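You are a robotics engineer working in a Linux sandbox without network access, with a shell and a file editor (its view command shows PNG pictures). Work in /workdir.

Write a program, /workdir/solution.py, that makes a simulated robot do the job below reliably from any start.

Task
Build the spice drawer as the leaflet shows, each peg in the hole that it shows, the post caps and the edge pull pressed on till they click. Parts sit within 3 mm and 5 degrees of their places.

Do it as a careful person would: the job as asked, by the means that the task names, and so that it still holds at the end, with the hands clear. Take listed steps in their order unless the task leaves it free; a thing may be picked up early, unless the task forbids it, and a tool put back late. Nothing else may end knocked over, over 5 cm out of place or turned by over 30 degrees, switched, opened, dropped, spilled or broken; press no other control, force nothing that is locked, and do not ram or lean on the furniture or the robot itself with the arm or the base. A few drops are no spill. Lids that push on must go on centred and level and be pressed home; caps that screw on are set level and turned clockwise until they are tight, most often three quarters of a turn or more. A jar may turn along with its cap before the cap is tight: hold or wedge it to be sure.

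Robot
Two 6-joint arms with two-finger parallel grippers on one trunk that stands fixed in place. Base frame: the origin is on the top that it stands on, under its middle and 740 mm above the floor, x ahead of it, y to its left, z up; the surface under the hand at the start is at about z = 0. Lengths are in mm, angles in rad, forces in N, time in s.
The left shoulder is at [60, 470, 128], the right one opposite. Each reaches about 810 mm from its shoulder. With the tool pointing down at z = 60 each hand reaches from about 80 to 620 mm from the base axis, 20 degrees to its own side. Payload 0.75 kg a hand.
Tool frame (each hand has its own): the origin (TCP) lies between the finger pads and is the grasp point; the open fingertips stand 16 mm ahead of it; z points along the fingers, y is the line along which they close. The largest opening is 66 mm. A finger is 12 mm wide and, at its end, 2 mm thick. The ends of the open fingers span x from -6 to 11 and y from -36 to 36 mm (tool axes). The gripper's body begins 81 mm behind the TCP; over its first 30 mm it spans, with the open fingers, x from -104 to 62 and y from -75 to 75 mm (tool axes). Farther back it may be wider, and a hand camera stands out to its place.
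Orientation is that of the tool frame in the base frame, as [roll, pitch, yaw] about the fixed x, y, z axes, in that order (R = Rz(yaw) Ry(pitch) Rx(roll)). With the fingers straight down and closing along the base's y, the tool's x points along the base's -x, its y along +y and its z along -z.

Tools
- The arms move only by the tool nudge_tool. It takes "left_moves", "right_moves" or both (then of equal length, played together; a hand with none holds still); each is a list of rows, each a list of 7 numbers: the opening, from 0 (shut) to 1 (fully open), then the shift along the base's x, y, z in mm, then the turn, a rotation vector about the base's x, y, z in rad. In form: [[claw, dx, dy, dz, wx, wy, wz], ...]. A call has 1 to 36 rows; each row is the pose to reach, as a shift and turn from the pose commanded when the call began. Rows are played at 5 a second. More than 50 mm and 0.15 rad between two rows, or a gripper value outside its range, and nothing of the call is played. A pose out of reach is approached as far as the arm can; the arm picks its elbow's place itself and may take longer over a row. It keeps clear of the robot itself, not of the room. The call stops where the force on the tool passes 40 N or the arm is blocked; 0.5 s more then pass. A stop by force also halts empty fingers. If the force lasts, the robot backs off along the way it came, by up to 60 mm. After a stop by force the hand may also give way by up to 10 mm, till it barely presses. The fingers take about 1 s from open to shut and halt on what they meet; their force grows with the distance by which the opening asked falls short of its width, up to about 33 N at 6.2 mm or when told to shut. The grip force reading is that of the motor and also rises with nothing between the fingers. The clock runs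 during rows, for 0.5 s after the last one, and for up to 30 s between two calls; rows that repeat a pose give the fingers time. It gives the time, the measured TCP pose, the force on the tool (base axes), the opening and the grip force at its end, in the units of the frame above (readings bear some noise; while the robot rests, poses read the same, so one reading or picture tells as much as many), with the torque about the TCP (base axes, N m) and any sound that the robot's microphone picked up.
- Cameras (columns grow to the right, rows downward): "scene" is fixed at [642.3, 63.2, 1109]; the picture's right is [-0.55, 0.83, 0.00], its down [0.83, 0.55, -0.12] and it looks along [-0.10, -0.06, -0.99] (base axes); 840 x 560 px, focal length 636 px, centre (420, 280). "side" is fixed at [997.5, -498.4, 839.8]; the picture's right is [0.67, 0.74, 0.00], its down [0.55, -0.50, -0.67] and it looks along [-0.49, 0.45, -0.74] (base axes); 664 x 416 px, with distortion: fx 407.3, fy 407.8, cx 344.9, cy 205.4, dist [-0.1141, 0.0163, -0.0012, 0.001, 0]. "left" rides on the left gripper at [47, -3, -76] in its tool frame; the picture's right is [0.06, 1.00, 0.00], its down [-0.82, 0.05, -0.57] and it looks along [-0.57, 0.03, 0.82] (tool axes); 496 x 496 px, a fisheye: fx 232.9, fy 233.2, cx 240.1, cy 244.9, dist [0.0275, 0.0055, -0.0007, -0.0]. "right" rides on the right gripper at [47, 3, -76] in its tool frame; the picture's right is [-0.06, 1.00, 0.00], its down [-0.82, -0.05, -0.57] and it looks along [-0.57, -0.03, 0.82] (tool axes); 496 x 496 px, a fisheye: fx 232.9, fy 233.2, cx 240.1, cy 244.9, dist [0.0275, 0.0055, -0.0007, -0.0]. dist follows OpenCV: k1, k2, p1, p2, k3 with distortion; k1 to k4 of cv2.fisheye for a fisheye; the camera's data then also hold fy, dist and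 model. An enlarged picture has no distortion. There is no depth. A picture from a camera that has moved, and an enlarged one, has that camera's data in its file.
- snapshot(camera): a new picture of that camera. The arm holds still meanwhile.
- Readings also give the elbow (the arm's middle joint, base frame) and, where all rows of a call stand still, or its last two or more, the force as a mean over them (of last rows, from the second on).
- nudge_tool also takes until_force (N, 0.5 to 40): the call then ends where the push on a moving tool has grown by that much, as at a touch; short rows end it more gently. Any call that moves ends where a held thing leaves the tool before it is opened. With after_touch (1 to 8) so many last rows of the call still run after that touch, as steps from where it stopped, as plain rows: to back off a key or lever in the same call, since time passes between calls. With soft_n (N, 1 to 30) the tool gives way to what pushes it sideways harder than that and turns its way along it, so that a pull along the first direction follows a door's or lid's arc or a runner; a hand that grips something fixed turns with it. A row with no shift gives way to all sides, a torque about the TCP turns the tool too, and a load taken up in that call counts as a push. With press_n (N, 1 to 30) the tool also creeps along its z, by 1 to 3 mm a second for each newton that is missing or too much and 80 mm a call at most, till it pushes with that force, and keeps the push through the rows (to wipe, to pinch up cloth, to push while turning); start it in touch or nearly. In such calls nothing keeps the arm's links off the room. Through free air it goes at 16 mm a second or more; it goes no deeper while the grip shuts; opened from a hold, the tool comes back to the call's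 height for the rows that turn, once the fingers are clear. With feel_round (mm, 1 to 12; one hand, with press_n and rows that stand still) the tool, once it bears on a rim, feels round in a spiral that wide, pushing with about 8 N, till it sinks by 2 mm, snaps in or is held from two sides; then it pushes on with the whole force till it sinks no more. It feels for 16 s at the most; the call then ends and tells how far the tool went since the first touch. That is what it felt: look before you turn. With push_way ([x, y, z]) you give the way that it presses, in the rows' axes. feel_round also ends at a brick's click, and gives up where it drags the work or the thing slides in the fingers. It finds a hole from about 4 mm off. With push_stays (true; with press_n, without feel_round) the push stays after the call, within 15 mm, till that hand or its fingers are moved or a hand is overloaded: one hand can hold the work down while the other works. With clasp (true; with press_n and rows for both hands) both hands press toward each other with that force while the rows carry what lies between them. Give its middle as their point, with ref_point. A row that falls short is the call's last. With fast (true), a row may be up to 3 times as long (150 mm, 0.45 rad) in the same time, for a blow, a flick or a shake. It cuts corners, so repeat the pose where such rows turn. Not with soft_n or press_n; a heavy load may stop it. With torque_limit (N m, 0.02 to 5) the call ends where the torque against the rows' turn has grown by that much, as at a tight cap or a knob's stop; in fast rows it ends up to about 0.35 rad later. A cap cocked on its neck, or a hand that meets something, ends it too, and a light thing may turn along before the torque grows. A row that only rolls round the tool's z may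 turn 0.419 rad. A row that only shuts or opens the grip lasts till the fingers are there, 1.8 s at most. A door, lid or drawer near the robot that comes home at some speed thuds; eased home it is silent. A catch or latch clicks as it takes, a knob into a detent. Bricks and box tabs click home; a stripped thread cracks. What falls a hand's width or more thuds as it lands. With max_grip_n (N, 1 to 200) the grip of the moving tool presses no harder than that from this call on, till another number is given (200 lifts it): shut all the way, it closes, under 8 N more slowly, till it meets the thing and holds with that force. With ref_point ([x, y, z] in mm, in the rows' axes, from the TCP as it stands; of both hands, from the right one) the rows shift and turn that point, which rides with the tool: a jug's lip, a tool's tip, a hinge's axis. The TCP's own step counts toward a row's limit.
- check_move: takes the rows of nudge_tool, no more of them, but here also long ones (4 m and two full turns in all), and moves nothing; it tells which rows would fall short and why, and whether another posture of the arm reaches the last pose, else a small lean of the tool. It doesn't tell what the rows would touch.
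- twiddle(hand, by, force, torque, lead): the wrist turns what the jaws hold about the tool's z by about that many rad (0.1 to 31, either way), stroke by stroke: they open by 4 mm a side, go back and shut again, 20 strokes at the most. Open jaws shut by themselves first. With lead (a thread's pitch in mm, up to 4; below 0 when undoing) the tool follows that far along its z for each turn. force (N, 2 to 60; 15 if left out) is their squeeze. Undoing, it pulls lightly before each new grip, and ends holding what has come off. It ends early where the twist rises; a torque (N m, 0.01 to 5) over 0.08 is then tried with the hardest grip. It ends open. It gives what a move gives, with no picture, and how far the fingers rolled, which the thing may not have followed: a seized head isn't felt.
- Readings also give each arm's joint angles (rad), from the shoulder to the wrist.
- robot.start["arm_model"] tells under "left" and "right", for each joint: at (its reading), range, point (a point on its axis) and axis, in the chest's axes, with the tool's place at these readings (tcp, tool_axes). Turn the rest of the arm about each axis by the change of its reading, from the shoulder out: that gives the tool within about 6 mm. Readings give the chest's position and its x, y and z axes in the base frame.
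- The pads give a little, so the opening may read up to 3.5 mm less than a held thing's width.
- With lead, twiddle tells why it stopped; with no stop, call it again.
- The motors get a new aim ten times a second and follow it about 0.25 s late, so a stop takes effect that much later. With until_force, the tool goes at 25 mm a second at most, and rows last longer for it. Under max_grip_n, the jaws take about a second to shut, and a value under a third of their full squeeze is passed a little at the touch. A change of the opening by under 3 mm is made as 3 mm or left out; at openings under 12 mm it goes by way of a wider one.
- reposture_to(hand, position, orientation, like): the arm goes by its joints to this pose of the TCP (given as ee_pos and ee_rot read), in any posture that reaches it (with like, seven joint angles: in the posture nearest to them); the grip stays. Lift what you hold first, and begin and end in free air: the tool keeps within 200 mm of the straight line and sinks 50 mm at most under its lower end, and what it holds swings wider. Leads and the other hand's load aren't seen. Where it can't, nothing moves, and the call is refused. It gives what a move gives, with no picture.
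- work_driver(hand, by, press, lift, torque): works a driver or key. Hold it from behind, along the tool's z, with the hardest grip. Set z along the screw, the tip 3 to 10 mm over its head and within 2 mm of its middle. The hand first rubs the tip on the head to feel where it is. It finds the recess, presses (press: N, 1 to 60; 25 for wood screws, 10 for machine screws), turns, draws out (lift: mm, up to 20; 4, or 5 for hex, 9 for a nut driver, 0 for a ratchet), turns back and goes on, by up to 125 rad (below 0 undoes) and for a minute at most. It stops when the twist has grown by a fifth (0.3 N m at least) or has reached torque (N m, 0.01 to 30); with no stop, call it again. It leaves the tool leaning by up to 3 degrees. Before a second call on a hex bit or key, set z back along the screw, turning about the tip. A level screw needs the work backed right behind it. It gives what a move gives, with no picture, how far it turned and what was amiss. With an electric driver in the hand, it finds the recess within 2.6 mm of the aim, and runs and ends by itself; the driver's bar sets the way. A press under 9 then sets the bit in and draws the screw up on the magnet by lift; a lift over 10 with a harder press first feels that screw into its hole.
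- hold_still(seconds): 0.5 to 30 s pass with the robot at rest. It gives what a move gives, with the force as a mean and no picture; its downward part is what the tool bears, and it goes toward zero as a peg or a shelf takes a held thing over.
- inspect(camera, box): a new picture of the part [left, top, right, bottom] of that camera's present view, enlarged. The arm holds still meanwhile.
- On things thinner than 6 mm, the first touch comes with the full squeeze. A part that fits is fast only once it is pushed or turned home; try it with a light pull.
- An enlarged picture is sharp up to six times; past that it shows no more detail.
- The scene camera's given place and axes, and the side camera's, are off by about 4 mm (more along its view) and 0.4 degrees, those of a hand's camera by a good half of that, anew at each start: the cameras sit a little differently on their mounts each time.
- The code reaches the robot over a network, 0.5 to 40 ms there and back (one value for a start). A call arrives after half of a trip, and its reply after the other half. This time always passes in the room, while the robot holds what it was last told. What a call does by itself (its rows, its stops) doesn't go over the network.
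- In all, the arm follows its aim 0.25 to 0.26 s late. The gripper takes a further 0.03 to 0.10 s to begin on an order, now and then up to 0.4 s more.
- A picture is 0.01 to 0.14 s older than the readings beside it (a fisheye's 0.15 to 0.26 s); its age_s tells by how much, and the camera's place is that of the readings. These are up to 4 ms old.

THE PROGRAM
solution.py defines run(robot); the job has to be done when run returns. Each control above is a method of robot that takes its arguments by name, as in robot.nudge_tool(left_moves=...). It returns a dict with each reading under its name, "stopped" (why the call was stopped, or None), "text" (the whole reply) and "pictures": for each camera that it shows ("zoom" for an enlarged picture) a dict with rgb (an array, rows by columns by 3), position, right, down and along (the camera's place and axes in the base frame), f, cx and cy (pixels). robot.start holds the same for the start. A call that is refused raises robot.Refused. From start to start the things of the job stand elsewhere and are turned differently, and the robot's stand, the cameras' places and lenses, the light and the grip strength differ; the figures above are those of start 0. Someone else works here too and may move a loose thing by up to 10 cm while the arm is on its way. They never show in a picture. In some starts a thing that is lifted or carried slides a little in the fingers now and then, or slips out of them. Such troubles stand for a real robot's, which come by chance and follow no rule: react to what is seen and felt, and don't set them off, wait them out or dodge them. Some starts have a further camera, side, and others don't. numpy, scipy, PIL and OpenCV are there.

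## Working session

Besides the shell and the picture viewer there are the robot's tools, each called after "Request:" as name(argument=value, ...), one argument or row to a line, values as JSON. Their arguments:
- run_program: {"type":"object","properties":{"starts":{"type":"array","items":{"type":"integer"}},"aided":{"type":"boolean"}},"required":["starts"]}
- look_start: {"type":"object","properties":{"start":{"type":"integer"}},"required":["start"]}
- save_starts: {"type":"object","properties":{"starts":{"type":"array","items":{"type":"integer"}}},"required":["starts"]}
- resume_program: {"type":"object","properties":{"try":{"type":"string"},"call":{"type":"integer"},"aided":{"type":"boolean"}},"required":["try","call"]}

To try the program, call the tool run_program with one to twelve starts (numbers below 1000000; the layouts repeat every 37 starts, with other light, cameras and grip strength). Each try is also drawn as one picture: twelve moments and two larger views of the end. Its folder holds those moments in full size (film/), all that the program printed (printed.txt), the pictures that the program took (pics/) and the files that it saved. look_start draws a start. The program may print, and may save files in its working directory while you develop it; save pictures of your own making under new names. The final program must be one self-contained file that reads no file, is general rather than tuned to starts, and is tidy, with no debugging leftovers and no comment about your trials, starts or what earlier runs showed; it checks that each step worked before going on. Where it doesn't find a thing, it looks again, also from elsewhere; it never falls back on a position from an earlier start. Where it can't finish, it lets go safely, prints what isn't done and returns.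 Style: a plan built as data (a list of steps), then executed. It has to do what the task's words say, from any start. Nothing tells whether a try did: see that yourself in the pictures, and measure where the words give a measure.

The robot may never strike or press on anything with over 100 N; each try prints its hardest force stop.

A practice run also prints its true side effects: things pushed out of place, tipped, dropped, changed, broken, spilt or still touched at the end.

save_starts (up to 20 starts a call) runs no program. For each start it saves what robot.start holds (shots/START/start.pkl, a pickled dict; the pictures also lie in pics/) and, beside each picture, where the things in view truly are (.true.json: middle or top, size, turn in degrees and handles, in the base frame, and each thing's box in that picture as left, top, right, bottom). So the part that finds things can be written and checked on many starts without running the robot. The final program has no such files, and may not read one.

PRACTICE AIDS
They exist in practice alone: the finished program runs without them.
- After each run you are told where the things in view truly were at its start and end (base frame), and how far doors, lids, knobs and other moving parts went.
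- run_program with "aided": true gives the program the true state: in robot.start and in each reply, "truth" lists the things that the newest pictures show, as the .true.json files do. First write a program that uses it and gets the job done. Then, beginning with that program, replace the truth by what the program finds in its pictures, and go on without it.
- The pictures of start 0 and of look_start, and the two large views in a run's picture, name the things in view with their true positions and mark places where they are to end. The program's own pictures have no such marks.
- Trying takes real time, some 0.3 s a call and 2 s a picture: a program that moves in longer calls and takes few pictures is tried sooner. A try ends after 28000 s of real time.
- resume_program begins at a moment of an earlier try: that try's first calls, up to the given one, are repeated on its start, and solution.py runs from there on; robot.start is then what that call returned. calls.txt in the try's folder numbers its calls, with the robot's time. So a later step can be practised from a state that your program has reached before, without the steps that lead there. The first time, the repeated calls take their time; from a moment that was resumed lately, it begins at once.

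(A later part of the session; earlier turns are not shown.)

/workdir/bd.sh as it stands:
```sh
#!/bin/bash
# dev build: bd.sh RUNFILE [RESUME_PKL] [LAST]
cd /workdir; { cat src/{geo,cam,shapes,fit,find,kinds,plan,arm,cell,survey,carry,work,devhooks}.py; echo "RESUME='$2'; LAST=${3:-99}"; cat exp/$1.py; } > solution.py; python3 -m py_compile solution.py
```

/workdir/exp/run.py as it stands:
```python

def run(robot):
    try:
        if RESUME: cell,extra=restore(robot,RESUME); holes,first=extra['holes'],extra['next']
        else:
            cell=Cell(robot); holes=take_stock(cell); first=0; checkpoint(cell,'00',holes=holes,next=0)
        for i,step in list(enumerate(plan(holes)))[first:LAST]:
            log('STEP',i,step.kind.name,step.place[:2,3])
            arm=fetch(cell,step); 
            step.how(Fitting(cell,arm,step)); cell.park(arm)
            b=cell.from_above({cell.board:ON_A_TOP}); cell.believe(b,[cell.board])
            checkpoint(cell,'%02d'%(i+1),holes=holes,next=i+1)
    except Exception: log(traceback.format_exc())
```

Request:
run_program(
  starts=[0],
)

```text
start 0: the program ran to its end; ended at 331 s after 195 calls; force stops 0; side effects: dr post2 is still touched; picture: runs/020_start0/film.png
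truly, at the start (base frame, mm): drawer bottom middle [489.0, -21.0, 11.0], turned 89.0 degrees; corner post middle [401.0, 197.0, 52.0], turned 91.0 degrees; corner post middle [401.0, 251.0, 52.0], turned 91.0 degrees; corner post middle [401.0, 305.0, 52.0], turned 91.0 degrees; corner post middle [400.0, 359.0, 52.0], turned 91.0 degrees; jar peg middle [304.0, 250.0, 34.0], turned 107.0 degrees; jar peg middle [471.0, 251.0, 41.0], turned 90.0 degrees; jar peg middle [471.0, 305.0, 41.0], turned 90.0 degrees; jar peg middle [619.0, 429.0, 34.0], turned -92.0 degrees; short divider middle [625.0, -410.0, 36.0], turned 90.0 degrees; short divider middle [625.0, -260.0, 36.0], turned 90.0 degrees; long divider middle [572.0, -335.0, 36.0], turned 90.0 degrees; plain side panel middle [525.0, -335.0, 44.0], turned 90.0 degrees; ribbed side panel middle [477.0, -335.0, 44.0], turned 90.0 degrees; back panel middle [427.0, -335.0, 44.0], turned 90.0 degrees; oak front panel middle [372.0, -335.0, 44.0], turned 90.0 degrees
truly, at the end (base frame, mm): drawer bottom middle [489.0, -21.0, 11.0], turned 89.0 degrees; corner post middle [383.0, 108.0, 55.0], turned -92.0 degrees; corner post middle [401.0, 251.0, 52.0], turned 91.0 degrees; corner post middle [380.0, -150.0, 57.0], turned -1.0 degrees; corner post middle [400.0, 359.0, 52.0], turned 91.0 degrees; jar peg middle [555.0, 8.0, 44.0], turned 150.0 degrees; jar peg middle [424.0, 44.0, 44.0], turned -97.0 degrees; jar peg middle [468.0, 9.0, 44.0], turned 88.0 degrees; jar peg middle [512.0, 76.0, 44.0], turned -79.0 degrees; short divider middle [625.0, -410.0, 36.0], turned 90.0 degrees; short divider middle [625.0, -260.0, 36.0], turned 90.0 degrees; long divider middle [572.0, -335.0, 36.0], turned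 90.0 degrees; plain side panel middle [525.0, -335.0, 44.0], turned 90.0 degrees; ribbed side panel middle [477.0, -335.0, 44.0], turned 90.0 degrees; back panel middle [427.0, -335.0, 44.0], turned 90.0 degrees; oak front panel middle [372.0, -335.0, 44.0], turned 90.0 degrees
```

```bash
cd /workdir && cut -c1-250 $(./last)/log.txt | tail -n +9 | head -120
```

```text
  #7 fit 0.53/541 [504.7 220.1  18.9  -0.   -0.    0.6]
  #8 fit 0.46/630 [503.7 328.1  19.   -0.   -0.    0.6]
  #9 above tray 0.94/374 cap 0.74/52 [ 0.2 -0.2  0.   0.1  0.2  0.1] cap 0.80/67 [ 0.1 -0.   0.  -0.2  0.1  0. ] cap 0.81/68 [ 0.1 -0.1  0.  -0.2  0.1  0. ] cap 0.86/65 [ 0.1 -0.1 -0.  -0.3  0.3  0. ] post 0.89/97 [-0.1  0.4  0.  -0.3  0.1  0.1] post
  #10 fit 0.59/119 [307.7 245.3  12.    0.4   0.3   0. ]
  #11 fit 0.60/124 [622.  424.5  11.9   0.7   0.   -0.1]
  #12 fit 0.61/119 [307.7 245.2  11.9   0.2   0.5  -0.2]
  travel l [-0.7  0.5  1.   0.1  1.2 -0.1] vias 0 short 0.0 [30. 30.]
   miss l [ -1.5  -2.1 -14. ] [ -6.  17.  11.   5.  -4. -10.] sag [ 7.  0.  2. -3.  0.  8.]
mount [ 2.5 -1.8 -0.3  0.   0.  -0. ] 0.9350657725350292
  #13 cal drawer 0.84/207 tray 0.96/50
  cal 0.87 [ 0.1  3.6  2.8  0.7  0.5 -2.9] [ 0.1  0.4  0.3  0.1 -0.  -0. ]
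  travel l [-0.7  0.5  1.2 -0.4  1.   0.9] vias 0 short 0.0 [30. 30.]
   miss l [-2.3 -1.5 -1.3] [-4.  1.  1. -0.  2.  1.] sag [ 2. 14. 12.  1. -3. -1.]
  #14 cal drawer 0.87/222
  cal 0.87 [ 1.6  0.4 -0.3 -0.3  0.  -0.1] [ 0.4  0.1 -0.2 -0.  -0.  -0.1]
  travel l [-0.8  0.5  1.4  0.7  0.6 -0.9] vias 0 short 0.0 [30. 30.]
   miss l [ 1.1  0.9 -6.2] [  4.  11.  -4. -13.   3.  14.] sag [-1. 15. 12.  1. -1. -0.]
  #15 cal drawer 0.89/182 tray 0.88/44
  cal 0.89 [-0.6 -1.4  0.8 -0.5 -0.4 -0.2] [ 0.  -1.3  0.2 -0.3 -0.1  0. ]
  travel l [-0.7  0.5  1.3 -0.2  0.6  0.3] vias 0 short 0.0 [30. 30.]
   miss l [-1.8 -1.3  1. ] [ -6.  -3.   0.  14.   1. -17.] sag [  2.  24.   9. -10.   1.  11.]
  #16 cal drawer 0.88/223
  cal 0.88 [-0.3 -0.2  0.2  0.1  0.2 -0.1] [-0.3 -0.2  0.1  0.   0.1 -0.1]
  travel l [ 0.1 -0.4  1.7 -0.   1.8  0.1] vias 0 short 0.0 [30. 30.]
   miss l [-3.5 -1.   4.7] [  1. -20.   0.  -3.  -1.   6.] sag [-2. 22.  9.  2.  2. -3.]
  travel r [ 0.7  0.4  1.2 -0.   1.2  0.1] vias 0 short 0.0 [30. 30.]
   miss r [ -1.4  -0.6 -10.3] [ 1.  9. 14. -0. -1.  4.] sag [-3.  6. -1. -0.  5. -7.]
mount [ 0.4 -1.6 -1.2  0.   0.   0. ] 0.9624883427667179
  #17 cal drawer 0.89/174 tray 0.99/20
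  cal 0.90 [-4.7 -0.2  1.5  0.3 -1.2  0.3] [-0.   0.1  0.   0.  -0.   0. ]
  travel r [ 0.6  0.4  1.3  0.5  1.  -1. ] vias 0 short 0.0 [30. 30.]
   miss r [-0.   1.3 -1.8] [ 2.  4. -1. -1. -4.  3.] sag [-2. 13. 10. -0.  4. -3.]
  #18 cal drawer 0.89/190 tray 0.80/64 peg 0.77/25 peg 0.76/19 peg 0.80/22
  cal 0.85 [-0.7  1.5  0.3  0.2  0.4  0.3] [-0.5  0.2 -0.2  0.   0.1  0.1]
  travel r [ 0.7  0.4  1.6 -0.6  0.5  0.8] vias 0 short 0.0 [30. 30.]
   miss r [ 0.5 -0.4 -5.2] [-2.  9. -0.  6. -1. -8.] sag [-0. 15. 10. -1.  1. -1.]
  #19 cal drawer 0.85/148 tray 0.80/22
  cal 0.85 [-0.8 -0.7  1.  -0.  -0.   0.2] [-0.6 -0.6  0.5 -0.1  0.1  0.1]
  travel r [ 0.7  0.4  1.5  0.4  0.5 -0.5] vias 0 short 0.0 [30. 30.]
   miss r [-1.5  1.   1.4] [  4.  -3.  -0. -10.   2.  16.] sag [-2. 22. 10.  4.  0. -8.]
  #20 cal drawer 0.78/208 tray 0.87/64 peg 0.65/2
  cal 0.80 [-1.1 -1.2 -1.2 -0.4  0.2  0.1] [-0.8 -0.7 -0.7 -0.2  0.1  0.1]
  travel r [-0.1 -0.4  1.7  0.   1.8 -0.1] vias 0 short 0.0 [30. 30.]
   miss r [-3.1  1.1  4.3] [ -4. -17.  -1.   8.  -0. -11.] sag [ 1. 19. 10. -4.  2.  5.]
== checkpoint 00 call 37 robot time 69.9 real 59 cpu 13
STEP 0 peg [-66.  64.]
 route 0.0 [474.5 246.1  18.9] [('l', array([-0. , -2.3, 31.5]), 'h90 p0.39 r0')]
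  travel l [-0.7  0.7  1.   0.3  1.8 -2.2] vias 0 short 0.0 [30. 30.]
   miss l [ 1.6  1.6 -5.5] [ 5. 10.  2.  0. -5.  7.] sag [-2.  6.  9. -1.  1.  2.]
  #21 hand left tray 0.89/189 peg 0.70/243 [-0.5  3.1 -1.2  0.8 -0.5  0. ] cam [ 1.4 -0.3 -0.5  0.1 -0.   0.1]
   miss l [ 0.1 -1.9 -5.5] [ -0.  17. -11.  -6.   3.   1.] sag [ 2. 14. 11. -1. -1.  7.]
  #22 hand left tray 0.77/167 peg 0.68/220 [ 0.1  0.5 -0.   0.3  0.1  0. ] cam [-0.2 -0.2 -0.1 -0.1  0.   0.1]
   miss l [-0.1 -0.6 -1.1] [-2.  6. -5.  3.  5. -6.] sag [ 1. 27.  3. -6.  2.  8.]
   miss l [-0.7 -0.4  0.2] [-4. -1.  3.  5. -1. -2.] sag [-1. 30. -1. -3.  5.  3.]
  closed l 16.7 off [-0.2 -0.5  0.2 -0.2  0.2 -0. ] F 32.7
   miss l [-1.5  1.5 -0.9] [ 1. -7. 15. -1. -8. -6.] sag [-4. 29.  1. -2.  5.  3.]
  travel l [-0.8  0.6  1.1 -0.3  1.3  1.2] vias 2 short 0.0 [18.2 30. ]
   miss l [3.5 2.5 3.8] [ 6. -9.  3.  5. -5. -5.] sag [-3. 23. 13. -2. -2. -2.]
   miss l [-0.4 -0.8  2.3] [-0. -2. -4. -4.  4.  9.] sag [ 1. 16. 16.  2. -6. -6.]
  #23 hand left drawer 0.87/327 peg 0.84/205 [ 0.9  0.4 -2.   0.7  0.5 -0.3] cam [ 0.5 -0.   0.1 -0.3 -0.2 -0.2]
  look [ 0.3 -0.5 32. ] tilt [-0.  -0.9 -0.6]
   miss l [ 1.2  1.1 -0.9] [ 2.  5. -7.  4.  8.  2.] sag [ 1. 15. 13. -1. -2.  1.]
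   over [-0.7 -1.6 20.1] F [ 1.6 -0.5  0.8] lag [0. 0. 0. 0. 0. 0.]
   miss l [2.  0.1 2.1] [ 2. -2. -4.  3. -1. -5.] sag [ 2. 17.  7.  0.  4.  2.]
   near [-2.1 -0.7 17.1] F [ 0.  -1.   1.2] lag [0. 0. 0. 0. 0. 0.]
   down [0.5 0.3 3.2] F [ 0.5 -0.4  0. ] lag [ 3.  0. -6. -5.  8. 10.]
   home [ 0.1  0.7 -0.4] F [-2.4  4.1 10.8] lag [ 1. 10.  1. -1. -5.  8.]
  #24 hand left drawer 0.88/171 peg 0.80/192 [-0.1  0.   0.   0.   0.6 -0. ] cam [-0.1 -0.2 -0.3 -0.5  0.1 -0.1]
  look [0.1 0.8 0.2] tilt [0.1 0.1 0.4]
   miss l [-3.   0.5 -6.9] [-3.  6. 11.  0. -4.  5.] sag [ 3. 16.  4.  3.  3. -2.]
  travel l [ 0.1 -0.4  1.7 -0.   1.8  0.1] vias 0 short 0.0 [-0.5 30. ]
   miss l [-3.  -1.5  5.9] [ -5. -18.  -5.   1.   1.   0.] sag [ 0. 21. 13.  3. -0.  2.]
  #25 above drawer 0.87/541 [ 0.  -0.1 -0.   0.   0.   0. ]
== checkpoint 01 call 64 robot time 117.3 real 101 cpu 15
STEP 1 peg [-22.  30.]
 route 0.3 [473.7 300.4  18.9] [('l', array([ 1.3,  5. , 37. ]), 'h-105 p1.05 r0')]
  travel l [ 0.1  0.6  1.5 -0.9  1.6  2.2] vias 0 short 0.0 [30. 30.]
   miss l [-0.2  1.4 -4.8] [ 3.  9.  1.  3. -3. -8.] sag [-4.  7.  9.  4.  0.  3.]
  #26 hand left drawer 0.77/215 rack 0.62/106 tray 0.89/245 peg 0.80/214 [ 0.3 -0.2 -0.5  1.  -0.5  0. ] cam [-2.4 -0.8  0.3  0.1  0.  -0. ]
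   miss l [ 1.5  2.3 -2.8] [ 5. 10. -6. -0.  2. -3.] sag [-1. 14. 10.  6. -2. -3.]
  #27 hand left drawer 0.75/181 rack 0.66/73 tray 0.88/211 peg 0.78/259 [-0.3  0.1  0.3 -1.   0.2 -0. ] cam [-0.1 -0.3  0.9 -0.  -0.1  0.1]
   miss l [-0.2  0.4 -0.7] [-1. -4.  4.  5. -8.  3.] sag [ 3. 18.  5.  6. -0. -6.]
   miss l [1.  0.3 1.3] [ 2.  0. -2. -4.  3.  1.] sag [ 2. 17.  8. 10. -7. -4.]
  closed l 16.4 off [ 1.2 -0.6  0.2  0.1  0.2 -0.1] F 33.0
   miss l [-0.6 -0.3 -1.9] [-0.  8. -3. -1.  6.  9.] sag [ 4. 17.  6.  7. -4. -3.]
  travel l [-0.6  0.8  1.1 -1.1  1.2  1.7] vias 1 short 0.0 [19.5 30. ]
   miss l [-1.7  0.5  0.9] [-1. -8. 12. -4. -2. -0.] sag [ 4. 23.  4.  6.  1.  4.]
   miss l [ 0.8 -0.1 -1.3] [-0.  2. -2.  4. -4. -6.] sag [ 3. 17. 14.  3. -1.  4.]
  #28 hand left drawer 0.92/371 peg 0.90/177 [ 0.4  0.3 -0.4  0.2 -0.2 -0.5] cam [ 0.4  2.5  1.1 -0.2  0.2  0.3]
  look [ 1.5 -0.8 29.4] tilt [0.  0.4 0.6]
   miss l [ 0.4 -0.1  1.2] [ 0.  1. -6.  2.  4. -9.] sag [ 3. 18. 13.  6. -5. -1.]
   over [ 0.2 -0.  22.2] F [ 0.4 -0.5  1.7] lag [0. 0. 0. 0. 0. 0.]
   miss l [-1.4 -0.4 -0.6] [-1.  1.  3. -6.  3.  7.] sag [ 3. 19.  9.  7. -3. -8.]
   near [-1.5 -0.6 14.4] F [-1.   0.3  0.4] lag [0. 0. 0. 0. 0. 0.]
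   down [-0.6 -2.4 14.4] F [-4.7  5.   7.9] lag [ 1. 12.  2.  9. -6.  4.]
   rub 3 [0.6 0.1 2.9] F [ 5.9 -2.6  0.6] lag [-0. -5.  4. -2.  1. -2.]
   home [ 0.7 -2.   2.4] F [-1.5  1.5  6. ] lag [ 0. 10.  4.  6. -4.  6.]
  #29 hand left drawer 0.86/288 peg 0.86/129 [-0.1 -0.  -0.1 -0.2 -0.7  0.3] cam [-0.9 -2.5 -0.4  0.2 -0.2 -0.3]
  look [-0.6 -2.  -0.2] tilt [-1.2 -0.1 -0.1]
   miss l [-2.1 -1.5 -6.5] [-4. 11. -0.  1. -1.  7.] sag [ 3. 19. 10.  2. -1. -2.]
  travel l [ 0.1 -0.4  1.7 -0.   1.8  0.1] vias 0 short 0.0 [12.8 30. ]
   miss l [-5.4 -2.1  6.3] [ -4. -23.  -3.  -2.   6.  -1.] sag [-1. 28. 10.  4. -2.  4.]
  #30 above drawer 0.88/528 [-0.   0.1  0.   0.   0.  -0. ]
== checkpoint 02 call 91 robot time 161.6 real 143 cpu 18
STEP 2 peg [22. 98.]
 route 0.0 [622.  424.6  11.7] [('l', array([-1.1,  2. , 31.5]), 'h-60 p0.39 r0')]
  travel l [ 0.1  0.5  1.2 -0.3  1.3  1.3] vias 0 short 0.0 [30. 30.]
   miss l [ 0.3  4.1 -5.9] [  6.  10.   1.   4.  -2. -10.] sag [-4.  9.  7.  2.  3.  3.]
  #31 hand left tray 0.83/157 peg 0.68/249 [ 1.5 -0.1 -0.9 -0.4  0.3 -0. ] cam [-1.1 -0.7 -1.1  0.5 -0.4  0.1]
   miss l [-0.3  0.2 -1.7] [-1. -0.  5.  4. -6.  0.] sag [ 1. 18.  8.  5.  1. -5.]
  #32 hand left tray 0.83/144 peg 0.69/252 [-0.2  0.1 -0.3  0.   0.2  0. ] cam [ 0.1  0.6 -0.4 -0.1  0.  -0.4]
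   miss l [0.5 0.3 2. ] [ 1. -3. -1. -1. -0. -4.] sag [ 0. 18. 12.  8. -4. -5.]
   miss l [-0.6  1.  -1. ] [ 2.  2.  0. -1.  3.  5.] sag [ 1. 15. 12.  7. -4. -9.]
  closed l 16.4 off [-0.9  0.7 -2.6 -0.5  0.1 -0.1] F 33.1
   miss l [-2.2 -1.  -7.4] [-1.  8. 11. -4. -6. 14.] sag [ 3. 16. 12.  6. -1. -5.]
  travel l [-0.7  0.6  1.1 -0.   1.   0.1] vias 1 short 0.0 [23.2 30. ]
   miss l [ 0.3 -0.6 -0. ] [  1.   6. -11.  -3.   9.   1.] sag [ 3. 23. 20.  3. -6.  6.]
   miss l [ 0.8 -0.3  6.3] [ -0. -12.   3.   2.  -5.  -7.] sag [ 3. 27. 12.  0.  2.  7.]
  #33 hand left drawer 0.69/323 peg 0.80/158 [ 0.5 -0.  -3.2 -0.6 -1.6  0.3] cam [-1.  -2.3  1.5 -0.7 -0.2 -0.1]
  look [ 0.5 -2.  35.5] tilt [-2.4 -2.1  0.3]
```

```bash
cd /workdir && ls && ls runs/020_start0 | head -40 && wc -l src/*.py exp/run.py bd.sh && ls runs/020_start0/*.txt
```

```text
__pycache__
b.sh
bd.sh
be.sh
dev.py
exp
last
mont.py
pics
py
runs
shots
solution.py
src
start0
v
calls.txt
cp_00.pkl
cp_01.pkl
cp_02.pkl
cp_03.pkl
cp_04.pkl
cp_05.pkl
film
film.png
log.txt
pics
printed.txt
seen
solution.py
  189 src/arm.py
   97 src/cam.py
  127 src/carry.py
  168 src/cell.py
   52 src/devhooks.py
  118 src/find.py
  215 src/fit.py
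  162 src/geo.py
  107 src/kinds.py
  142 src/plan.py
  194 src/shapes.py
  161 src/survey.py
   89 src/work.py
   13 exp/run.py
    3 bd.sh
 1837 total
runs/020_start0/calls.txt
runs/020_start0/log.txt
runs/020_start0/printed.txt
```

```bash
cd /workdir && cat bd.sh exp/run.py src/devhooks.py src/geo.py
```

```text
#!/bin/bash
# dev build: bd.sh RUNFILE [RESUME_PKL] [LAST]
cd /workdir; { cat src/{geo,cam,shapes,fit,find,kinds,plan,arm,cell,survey,carry,work,devhooks}.py; echo "RESUME='$2'; LAST=${3:-99}"; cat exp/$1.py; } > solution.py; python3 -m py_compile solution.py

def run(robot):
    try:
        if RESUME: cell,extra=restore(robot,RESUME); holes,first=extra['holes'],extra['next']
        else:
            cell=Cell(robot); holes=take_stock(cell); first=0; checkpoint(cell,'00',holes=holes,next=0)
        for i,step in list(enumerate(plan(holes)))[first:LAST]:
            log('STEP',i,step.kind.name,step.place[:2,3])
            arm=fetch(cell,step); 
            step.how(Fitting(cell,arm,step)); cell.park(arm)
            b=cell.from_above({cell.board:ON_A_TOP}); cell.believe(b,[cell.board])
            checkpoint(cell,'%02d'%(i+1),holes=holes,next=i+1)
    except Exception: log(traceback.format_exc())

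import pickle, os, time, traceback
np.set_printoptions(precision=1, suppress=True, linewidth=220)
LOG=open(os.environ.get('DEVLOG','log.txt'),'w'); T0=time.time(); CALLS=[0]; SHOT=[0]; PICDIR=os.environ.get('DEVPIC','seen'); os.makedirs(PICDIR,exist_ok=True)
def log(*a): print(*a,file=LOG,flush=True)
def vec(T): d=as_vector(T); return np.r_[d[:3],d[3:]/DEG]
def called(name,arguments,reply):
    CALLS[0]+=1
    extra=[l[:260] for l in reply['text'].split('\n') if l.strip() and not l.startswith(('left_','right_','time','chest','Picture','picture'))]
    if name not in('snapshot','inspect') and (reply.get('stopped') or any(k in reply['text'] for k in('ound','click','thud'))): log('   !',CALLS[0],name,extra)
def overlay(sight,view,scale=1):
    im=np.ascontiguousarray((255*(view.rgb[...,::-1]/255.)**.7).astype(np.uint8))
    if scale!=1: im=cv2.resize(im,None,fx=scale,fy=scale,interpolation=cv2.INTER_CUBIC)
    for b in sight.bodies:
        if not b.used: continue
        P,D=sight.outline(b,view,6/scale)
        if not len(P): continue
        _,uv,n=sight.normals(b,view,P,D); pl,st=sight.steps(view,uv,n,3)
        for p,o in zip(uv,((st>FAINT*1.5)&(np.abs(pl)<1.3)).any(1)):
            q=np.round((p+.5)*scale-.5).astype(int); im[q[1]:q[1]+2,q[0]:q[0]+2]=(0,255,0) if o else (255,0,255)
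    return im
def shown(tag,sight,bodies,free):
    SHOT[0]+=1; ims=[overlay(sight,v,1 if v.width>600 else 1.3) for v in sight.views]
    cv2.imwrite('%s/%03d.jpg'%(PICDIR,SHOT[0]),np.hstack(ims),[1,85])
    txt=[]
    for t,b in bodies.items():
        if isinstance(t,Arm):
            if b.sigma is not None: txt.append('cam %s'%vec(inv(t.camera)@b.T))
        elif b.used and t is None: txt.append('%.2f/%d %s'%(b.score,b.count,vec(b.T)))
        elif b.used and b.count:
            s='%s %.2f/%d'%(t.kind.name.split()[0],b.score,b.count)
            if t in free:
                before=inv(t.holder.camera_in_tool)@t.local if b.riding else t.T; s+=' %s'%vec(inv(before@b.pivot)@b.T@b.pivot)
            txt.append(s)
    log('  #%d'%SHOT[0],tag,*txt)
KINDS={k.name:k for k in list(globals().values()) if isinstance(k,Kind)}
ARM_KEYS='mount error sightings bias aim meant aim_known sag lead claw'.split()
def checkpoint(cell,tag,**extra):
    def ref(h): return None if h is None else h.hand if isinstance(h,Arm) else cell.things.index(h)
    pickle.dump(dict(things=[(t.kind.name,t.local,ref(t.holder),t.fitted) for t in cell.things],board=ref(cell.board),scene=cell.scene,wood=cell.wood,extra=extra,calls=CALLS[0],
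        lenses={k:dict(v.__dict__,cache={},rgb=None) for k,v in cell.link.lenses.items()},
        arms={h:dict({k:getattr(a,k) for k in ARM_KEYS},load=ref(a.load)) for h,a in cell.arms.items()}),open('cp_%s.pkl'%tag,'wb'))
    log('== checkpoint',tag,'call',CALLS[0],'robot time',cell.link.now['time'],'real %.0f'%(time.time()-T0),'cpu %.0f'%time.process_time())
def restore(robot,path):
    d=pickle.load(open(path,'rb')); cell=Cell.__new__(Cell); L=cell.link=Link.__new__(Link); L.robot=robot; L.now=dict(robot.start); L.lenses={}
    for k,v in d['lenses'].items(): L.lenses[k]=View.__new__(View); L.lenses[k].__dict__.update(v)
    cell.arms={h:Arm(L,h) for h in SIDE}; cell.scene,cell.wood,cell.random=d['scene'],d['wood'],np.random.default_rng(0); CALLS[0]=d['calls']
    cell.things=[Thing(KINDS[k],T) for k,T,_,_ in d['things']]
    def ref(h): return None if h is None else cell.arms[h] if isinstance(h,str) else cell.things[h]
    for t,(_,_,h,f) in zip(cell.things,d['things']): t.holder,t.fitted=ref(h),f
    for h,a in cell.arms.items(): a.__dict__.update(d['arms'][h]); a.load=ref(a.load)
    cell.board=ref(d['board']); return cell,d['extra']
import itertools
import re
from dataclasses import dataclass

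import cv2
import numpy as np
from scipy.spatial.transform import Rotation

# ---------------------------------------------------------------- poses (4 x 4 matrices; most helpers also take stacks)

UP = np.array([0.0, 0.0, 1.0])
DEG = np.pi / 180
SAME = np.eye(4)


def norm(v):
    return np.linalg.norm(v, axis=-1)


def unit(v):
    return np.asarray(v, float) / max(norm(v), 1e-9)


def ramp(value, low, high):
    return np.clip((value - low) / (high - low), 0, 1)


def turn(vector):
    return cv2.Rodrigues(np.asarray(vector, float))[0]


def turn_vector(R):
    return Rotation.from_matrix(R).as_rotvec()


def pose(p=(0, 0, 0), R=np.eye(3)):
    T = np.zeros(np.broadcast_shapes(np.shape(p)[:-1], np.shape(R)[:-2]) + (4, 4))
    T[..., :3, :3], T[..., :3, 3], T[..., 3, 3] = R, p, 1
    return T


def about(axis, angle):
    i, j = (axis + 1) % 3, (axis + 2) % 3
    T = np.tile(SAME, np.shape(angle) + (1, 1))
    T[..., i, i] = T[..., j, j] = np.cos(angle)
    T[..., j, i], T[..., i, j] = np.sin(angle), -np.sin(angle)
    return T


def rot_x(angle):
    return about(0, angle)


def rot_y(angle):
    return about(1, angle)


def rot_z(angle):
    return about(2, angle)


def at(x, y, z=0.0, degrees=0.0):
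    return pose((x, y, z)) @ rot_z(degrees * DEG)


def inv(T):
    R = np.swapaxes(T[..., :3, :3], -1, -2)
    return pose(-(R @ T[..., :3, 3:])[..., 0], R)


def squared_up(T):
    u, _, vt = np.linalg.svd(T[:3, :3])
    return pose(T[:3, 3], u @ vt)


def apply(T, points):
    return np.asarray(points, float) @ T[:3, :3].T + T[:3, 3]


def shifted(T, d):
    return pose(T[..., :3, 3] + d, T[..., :3, :3])


def turned_about(T, point, vector):
    return pose(point) @ pose(R=turn(vector)) @ pose(-np.asarray(point)) @ T


def small_pose(d):
    return pose(d[:3], turn(d[3:]))


def as_vector(T):
    return np.r_[T[:3, 3], turn_vector(T[:3, :3])]


def yaw_of(T):
    return np.arctan2(T[1, 0], T[0, 0])


def gap(A, B):
    """Distance and angle between two poses."""
    return norm(A[:3, 3] - B[:3, 3]), norm(turn_vector(A[:3, :3].T @ B[:3, :3]))


def blend(A, B, s):
    w = turn_vector(B[:3, :3] @ A[:3, :3].T)
    return pose(A[:3, 3] + s * (B[:3, 3] - A[:3, 3]), turn(s * w) @ A[:3, :3])


def tool_pose(point, heading, pitch):
    """The tool at a point, leaning from straight down by pitch so that it points along heading."""
    return pose(point) @ rot_z(heading) @ rot_y(np.pi - np.asarray(pitch))


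# ---------------------------------------------------------------- arm kinematics

SIDE = {"left": 1, "right": -1}
SHOULDER = {hand: np.array([60.0, 470.0 * side, 128.0]) for hand, side in SIDE.items()}
UPPER_ARM, FOREARM, HAND_LENGTH, ELBOW_SET = np.hypot(300, 59.55), 300.0, 199.7, np.arctan2(59.55, 300)
JOINT_LOW = np.array([-3.0, -1.75, 0.25, -3.0, 0.05, -3.0])
JOINT_HIGH = np.array([3.0, 1.2, 3.05, 3.0, 2.15, 3.0])


def arm_frames(hand, q):
    """The frames of the six joints; the last is that of the tool."""
    waist = pose(SHOULDER[hand]) @ rot_z(q[..., 0])
    upper = waist @ rot_y(q[..., 1] + ELBOW_SET)
    elbow = upper @ at(0, 0, UPPER_ARM) @ rot_y(q[..., 2] - ELBOW_SET)
    fore = elbow @ at(0, 0, FOREARM) @ rot_z(q[..., 3])
    wrist = fore @ rot_y(q[..., 4])
    return waist, upper, elbow, fore, wrist, wrist @ at(0, 0, HAND_LENGTH) @ rot_z(q[..., 5])


def forward(hand, q):
    return arm_frames(hand, q)[-1]


def joints(hand, T):
    """Joint angles for a tool pose, with the wrist bent downward; a pose too far away gives the straight arm."""
    d = T[..., :3, 3] - HAND_LENGTH * T[..., :3, 2] - SHOULDER[hand]
    waist = np.arctan2(d[..., 1], d[..., 0])
    bend = np.arccos(np.clip((norm(d) ** 2 - UPPER_ARM ** 2 - FOREARM ** 2) / (2 * UPPER_ARM * FOREARM), -1, 1))
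    upper = np.arctan2(norm(d[..., :2]), d[..., 2]) - np.arctan2(FOREARM * np.sin(bend), UPPER_ARM + FOREARM * np.cos(bend))
    W = rot_y(-upper - bend) @ rot_z(-waist) @ T
    return np.stack([waist, upper - ELBOW_SET, bend + ELBOW_SET, np.arctan2(W[..., 1, 2], W[..., 0, 2]),
                     np.arccos(np.clip(W[..., 2, 2], -1, 1)), np.arctan2(W[..., 2, 1], -W[..., 2, 0])], -1)


def awkwardness(q):
    """Grows as a posture nears the straight arm, the straight wrist or a joint's stop; infinite where it is of no use."""
    room = np.stack([q[..., 2] - 0.6, 2.95 - q[..., 2], 1.15 - q[..., 1], q[..., 1] + 1.5, q[..., 4] - 0.3, 2.07 - q[..., 4],
                     (2.4 - np.abs(q[..., 3])) / 3, 2.9 - np.abs(q[..., 5]), 1.9 - np.abs(q[..., 0])], -1)
    cost = (ramp(room, np.array([0.5, 0.3, 0.2, 0.3, 0.5, 0.2, 0.5, 0.3, 0.3]), 0) ** 2 * [4, 2, 1, 1, 2, 1, 2, 1, 1]).sum(-1)
    return np.where(room.min(-1) > 0, cost, np.inf)


def jacobian(hand, q):
    """Shift and turn of the tool, in base axes, for each joint."""
    frames = arm_frames(hand, q)
    tip = frames[-1][:3, 3]
    axes = [F[:3, k] for F, k in zip(frames, (2, 1, 1, 2, 1, 2))]
    return np.array([np.r_[np.cross(a, tip - F[:3, 3]), a] for a, F in zip(axes, frames)]).T
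```

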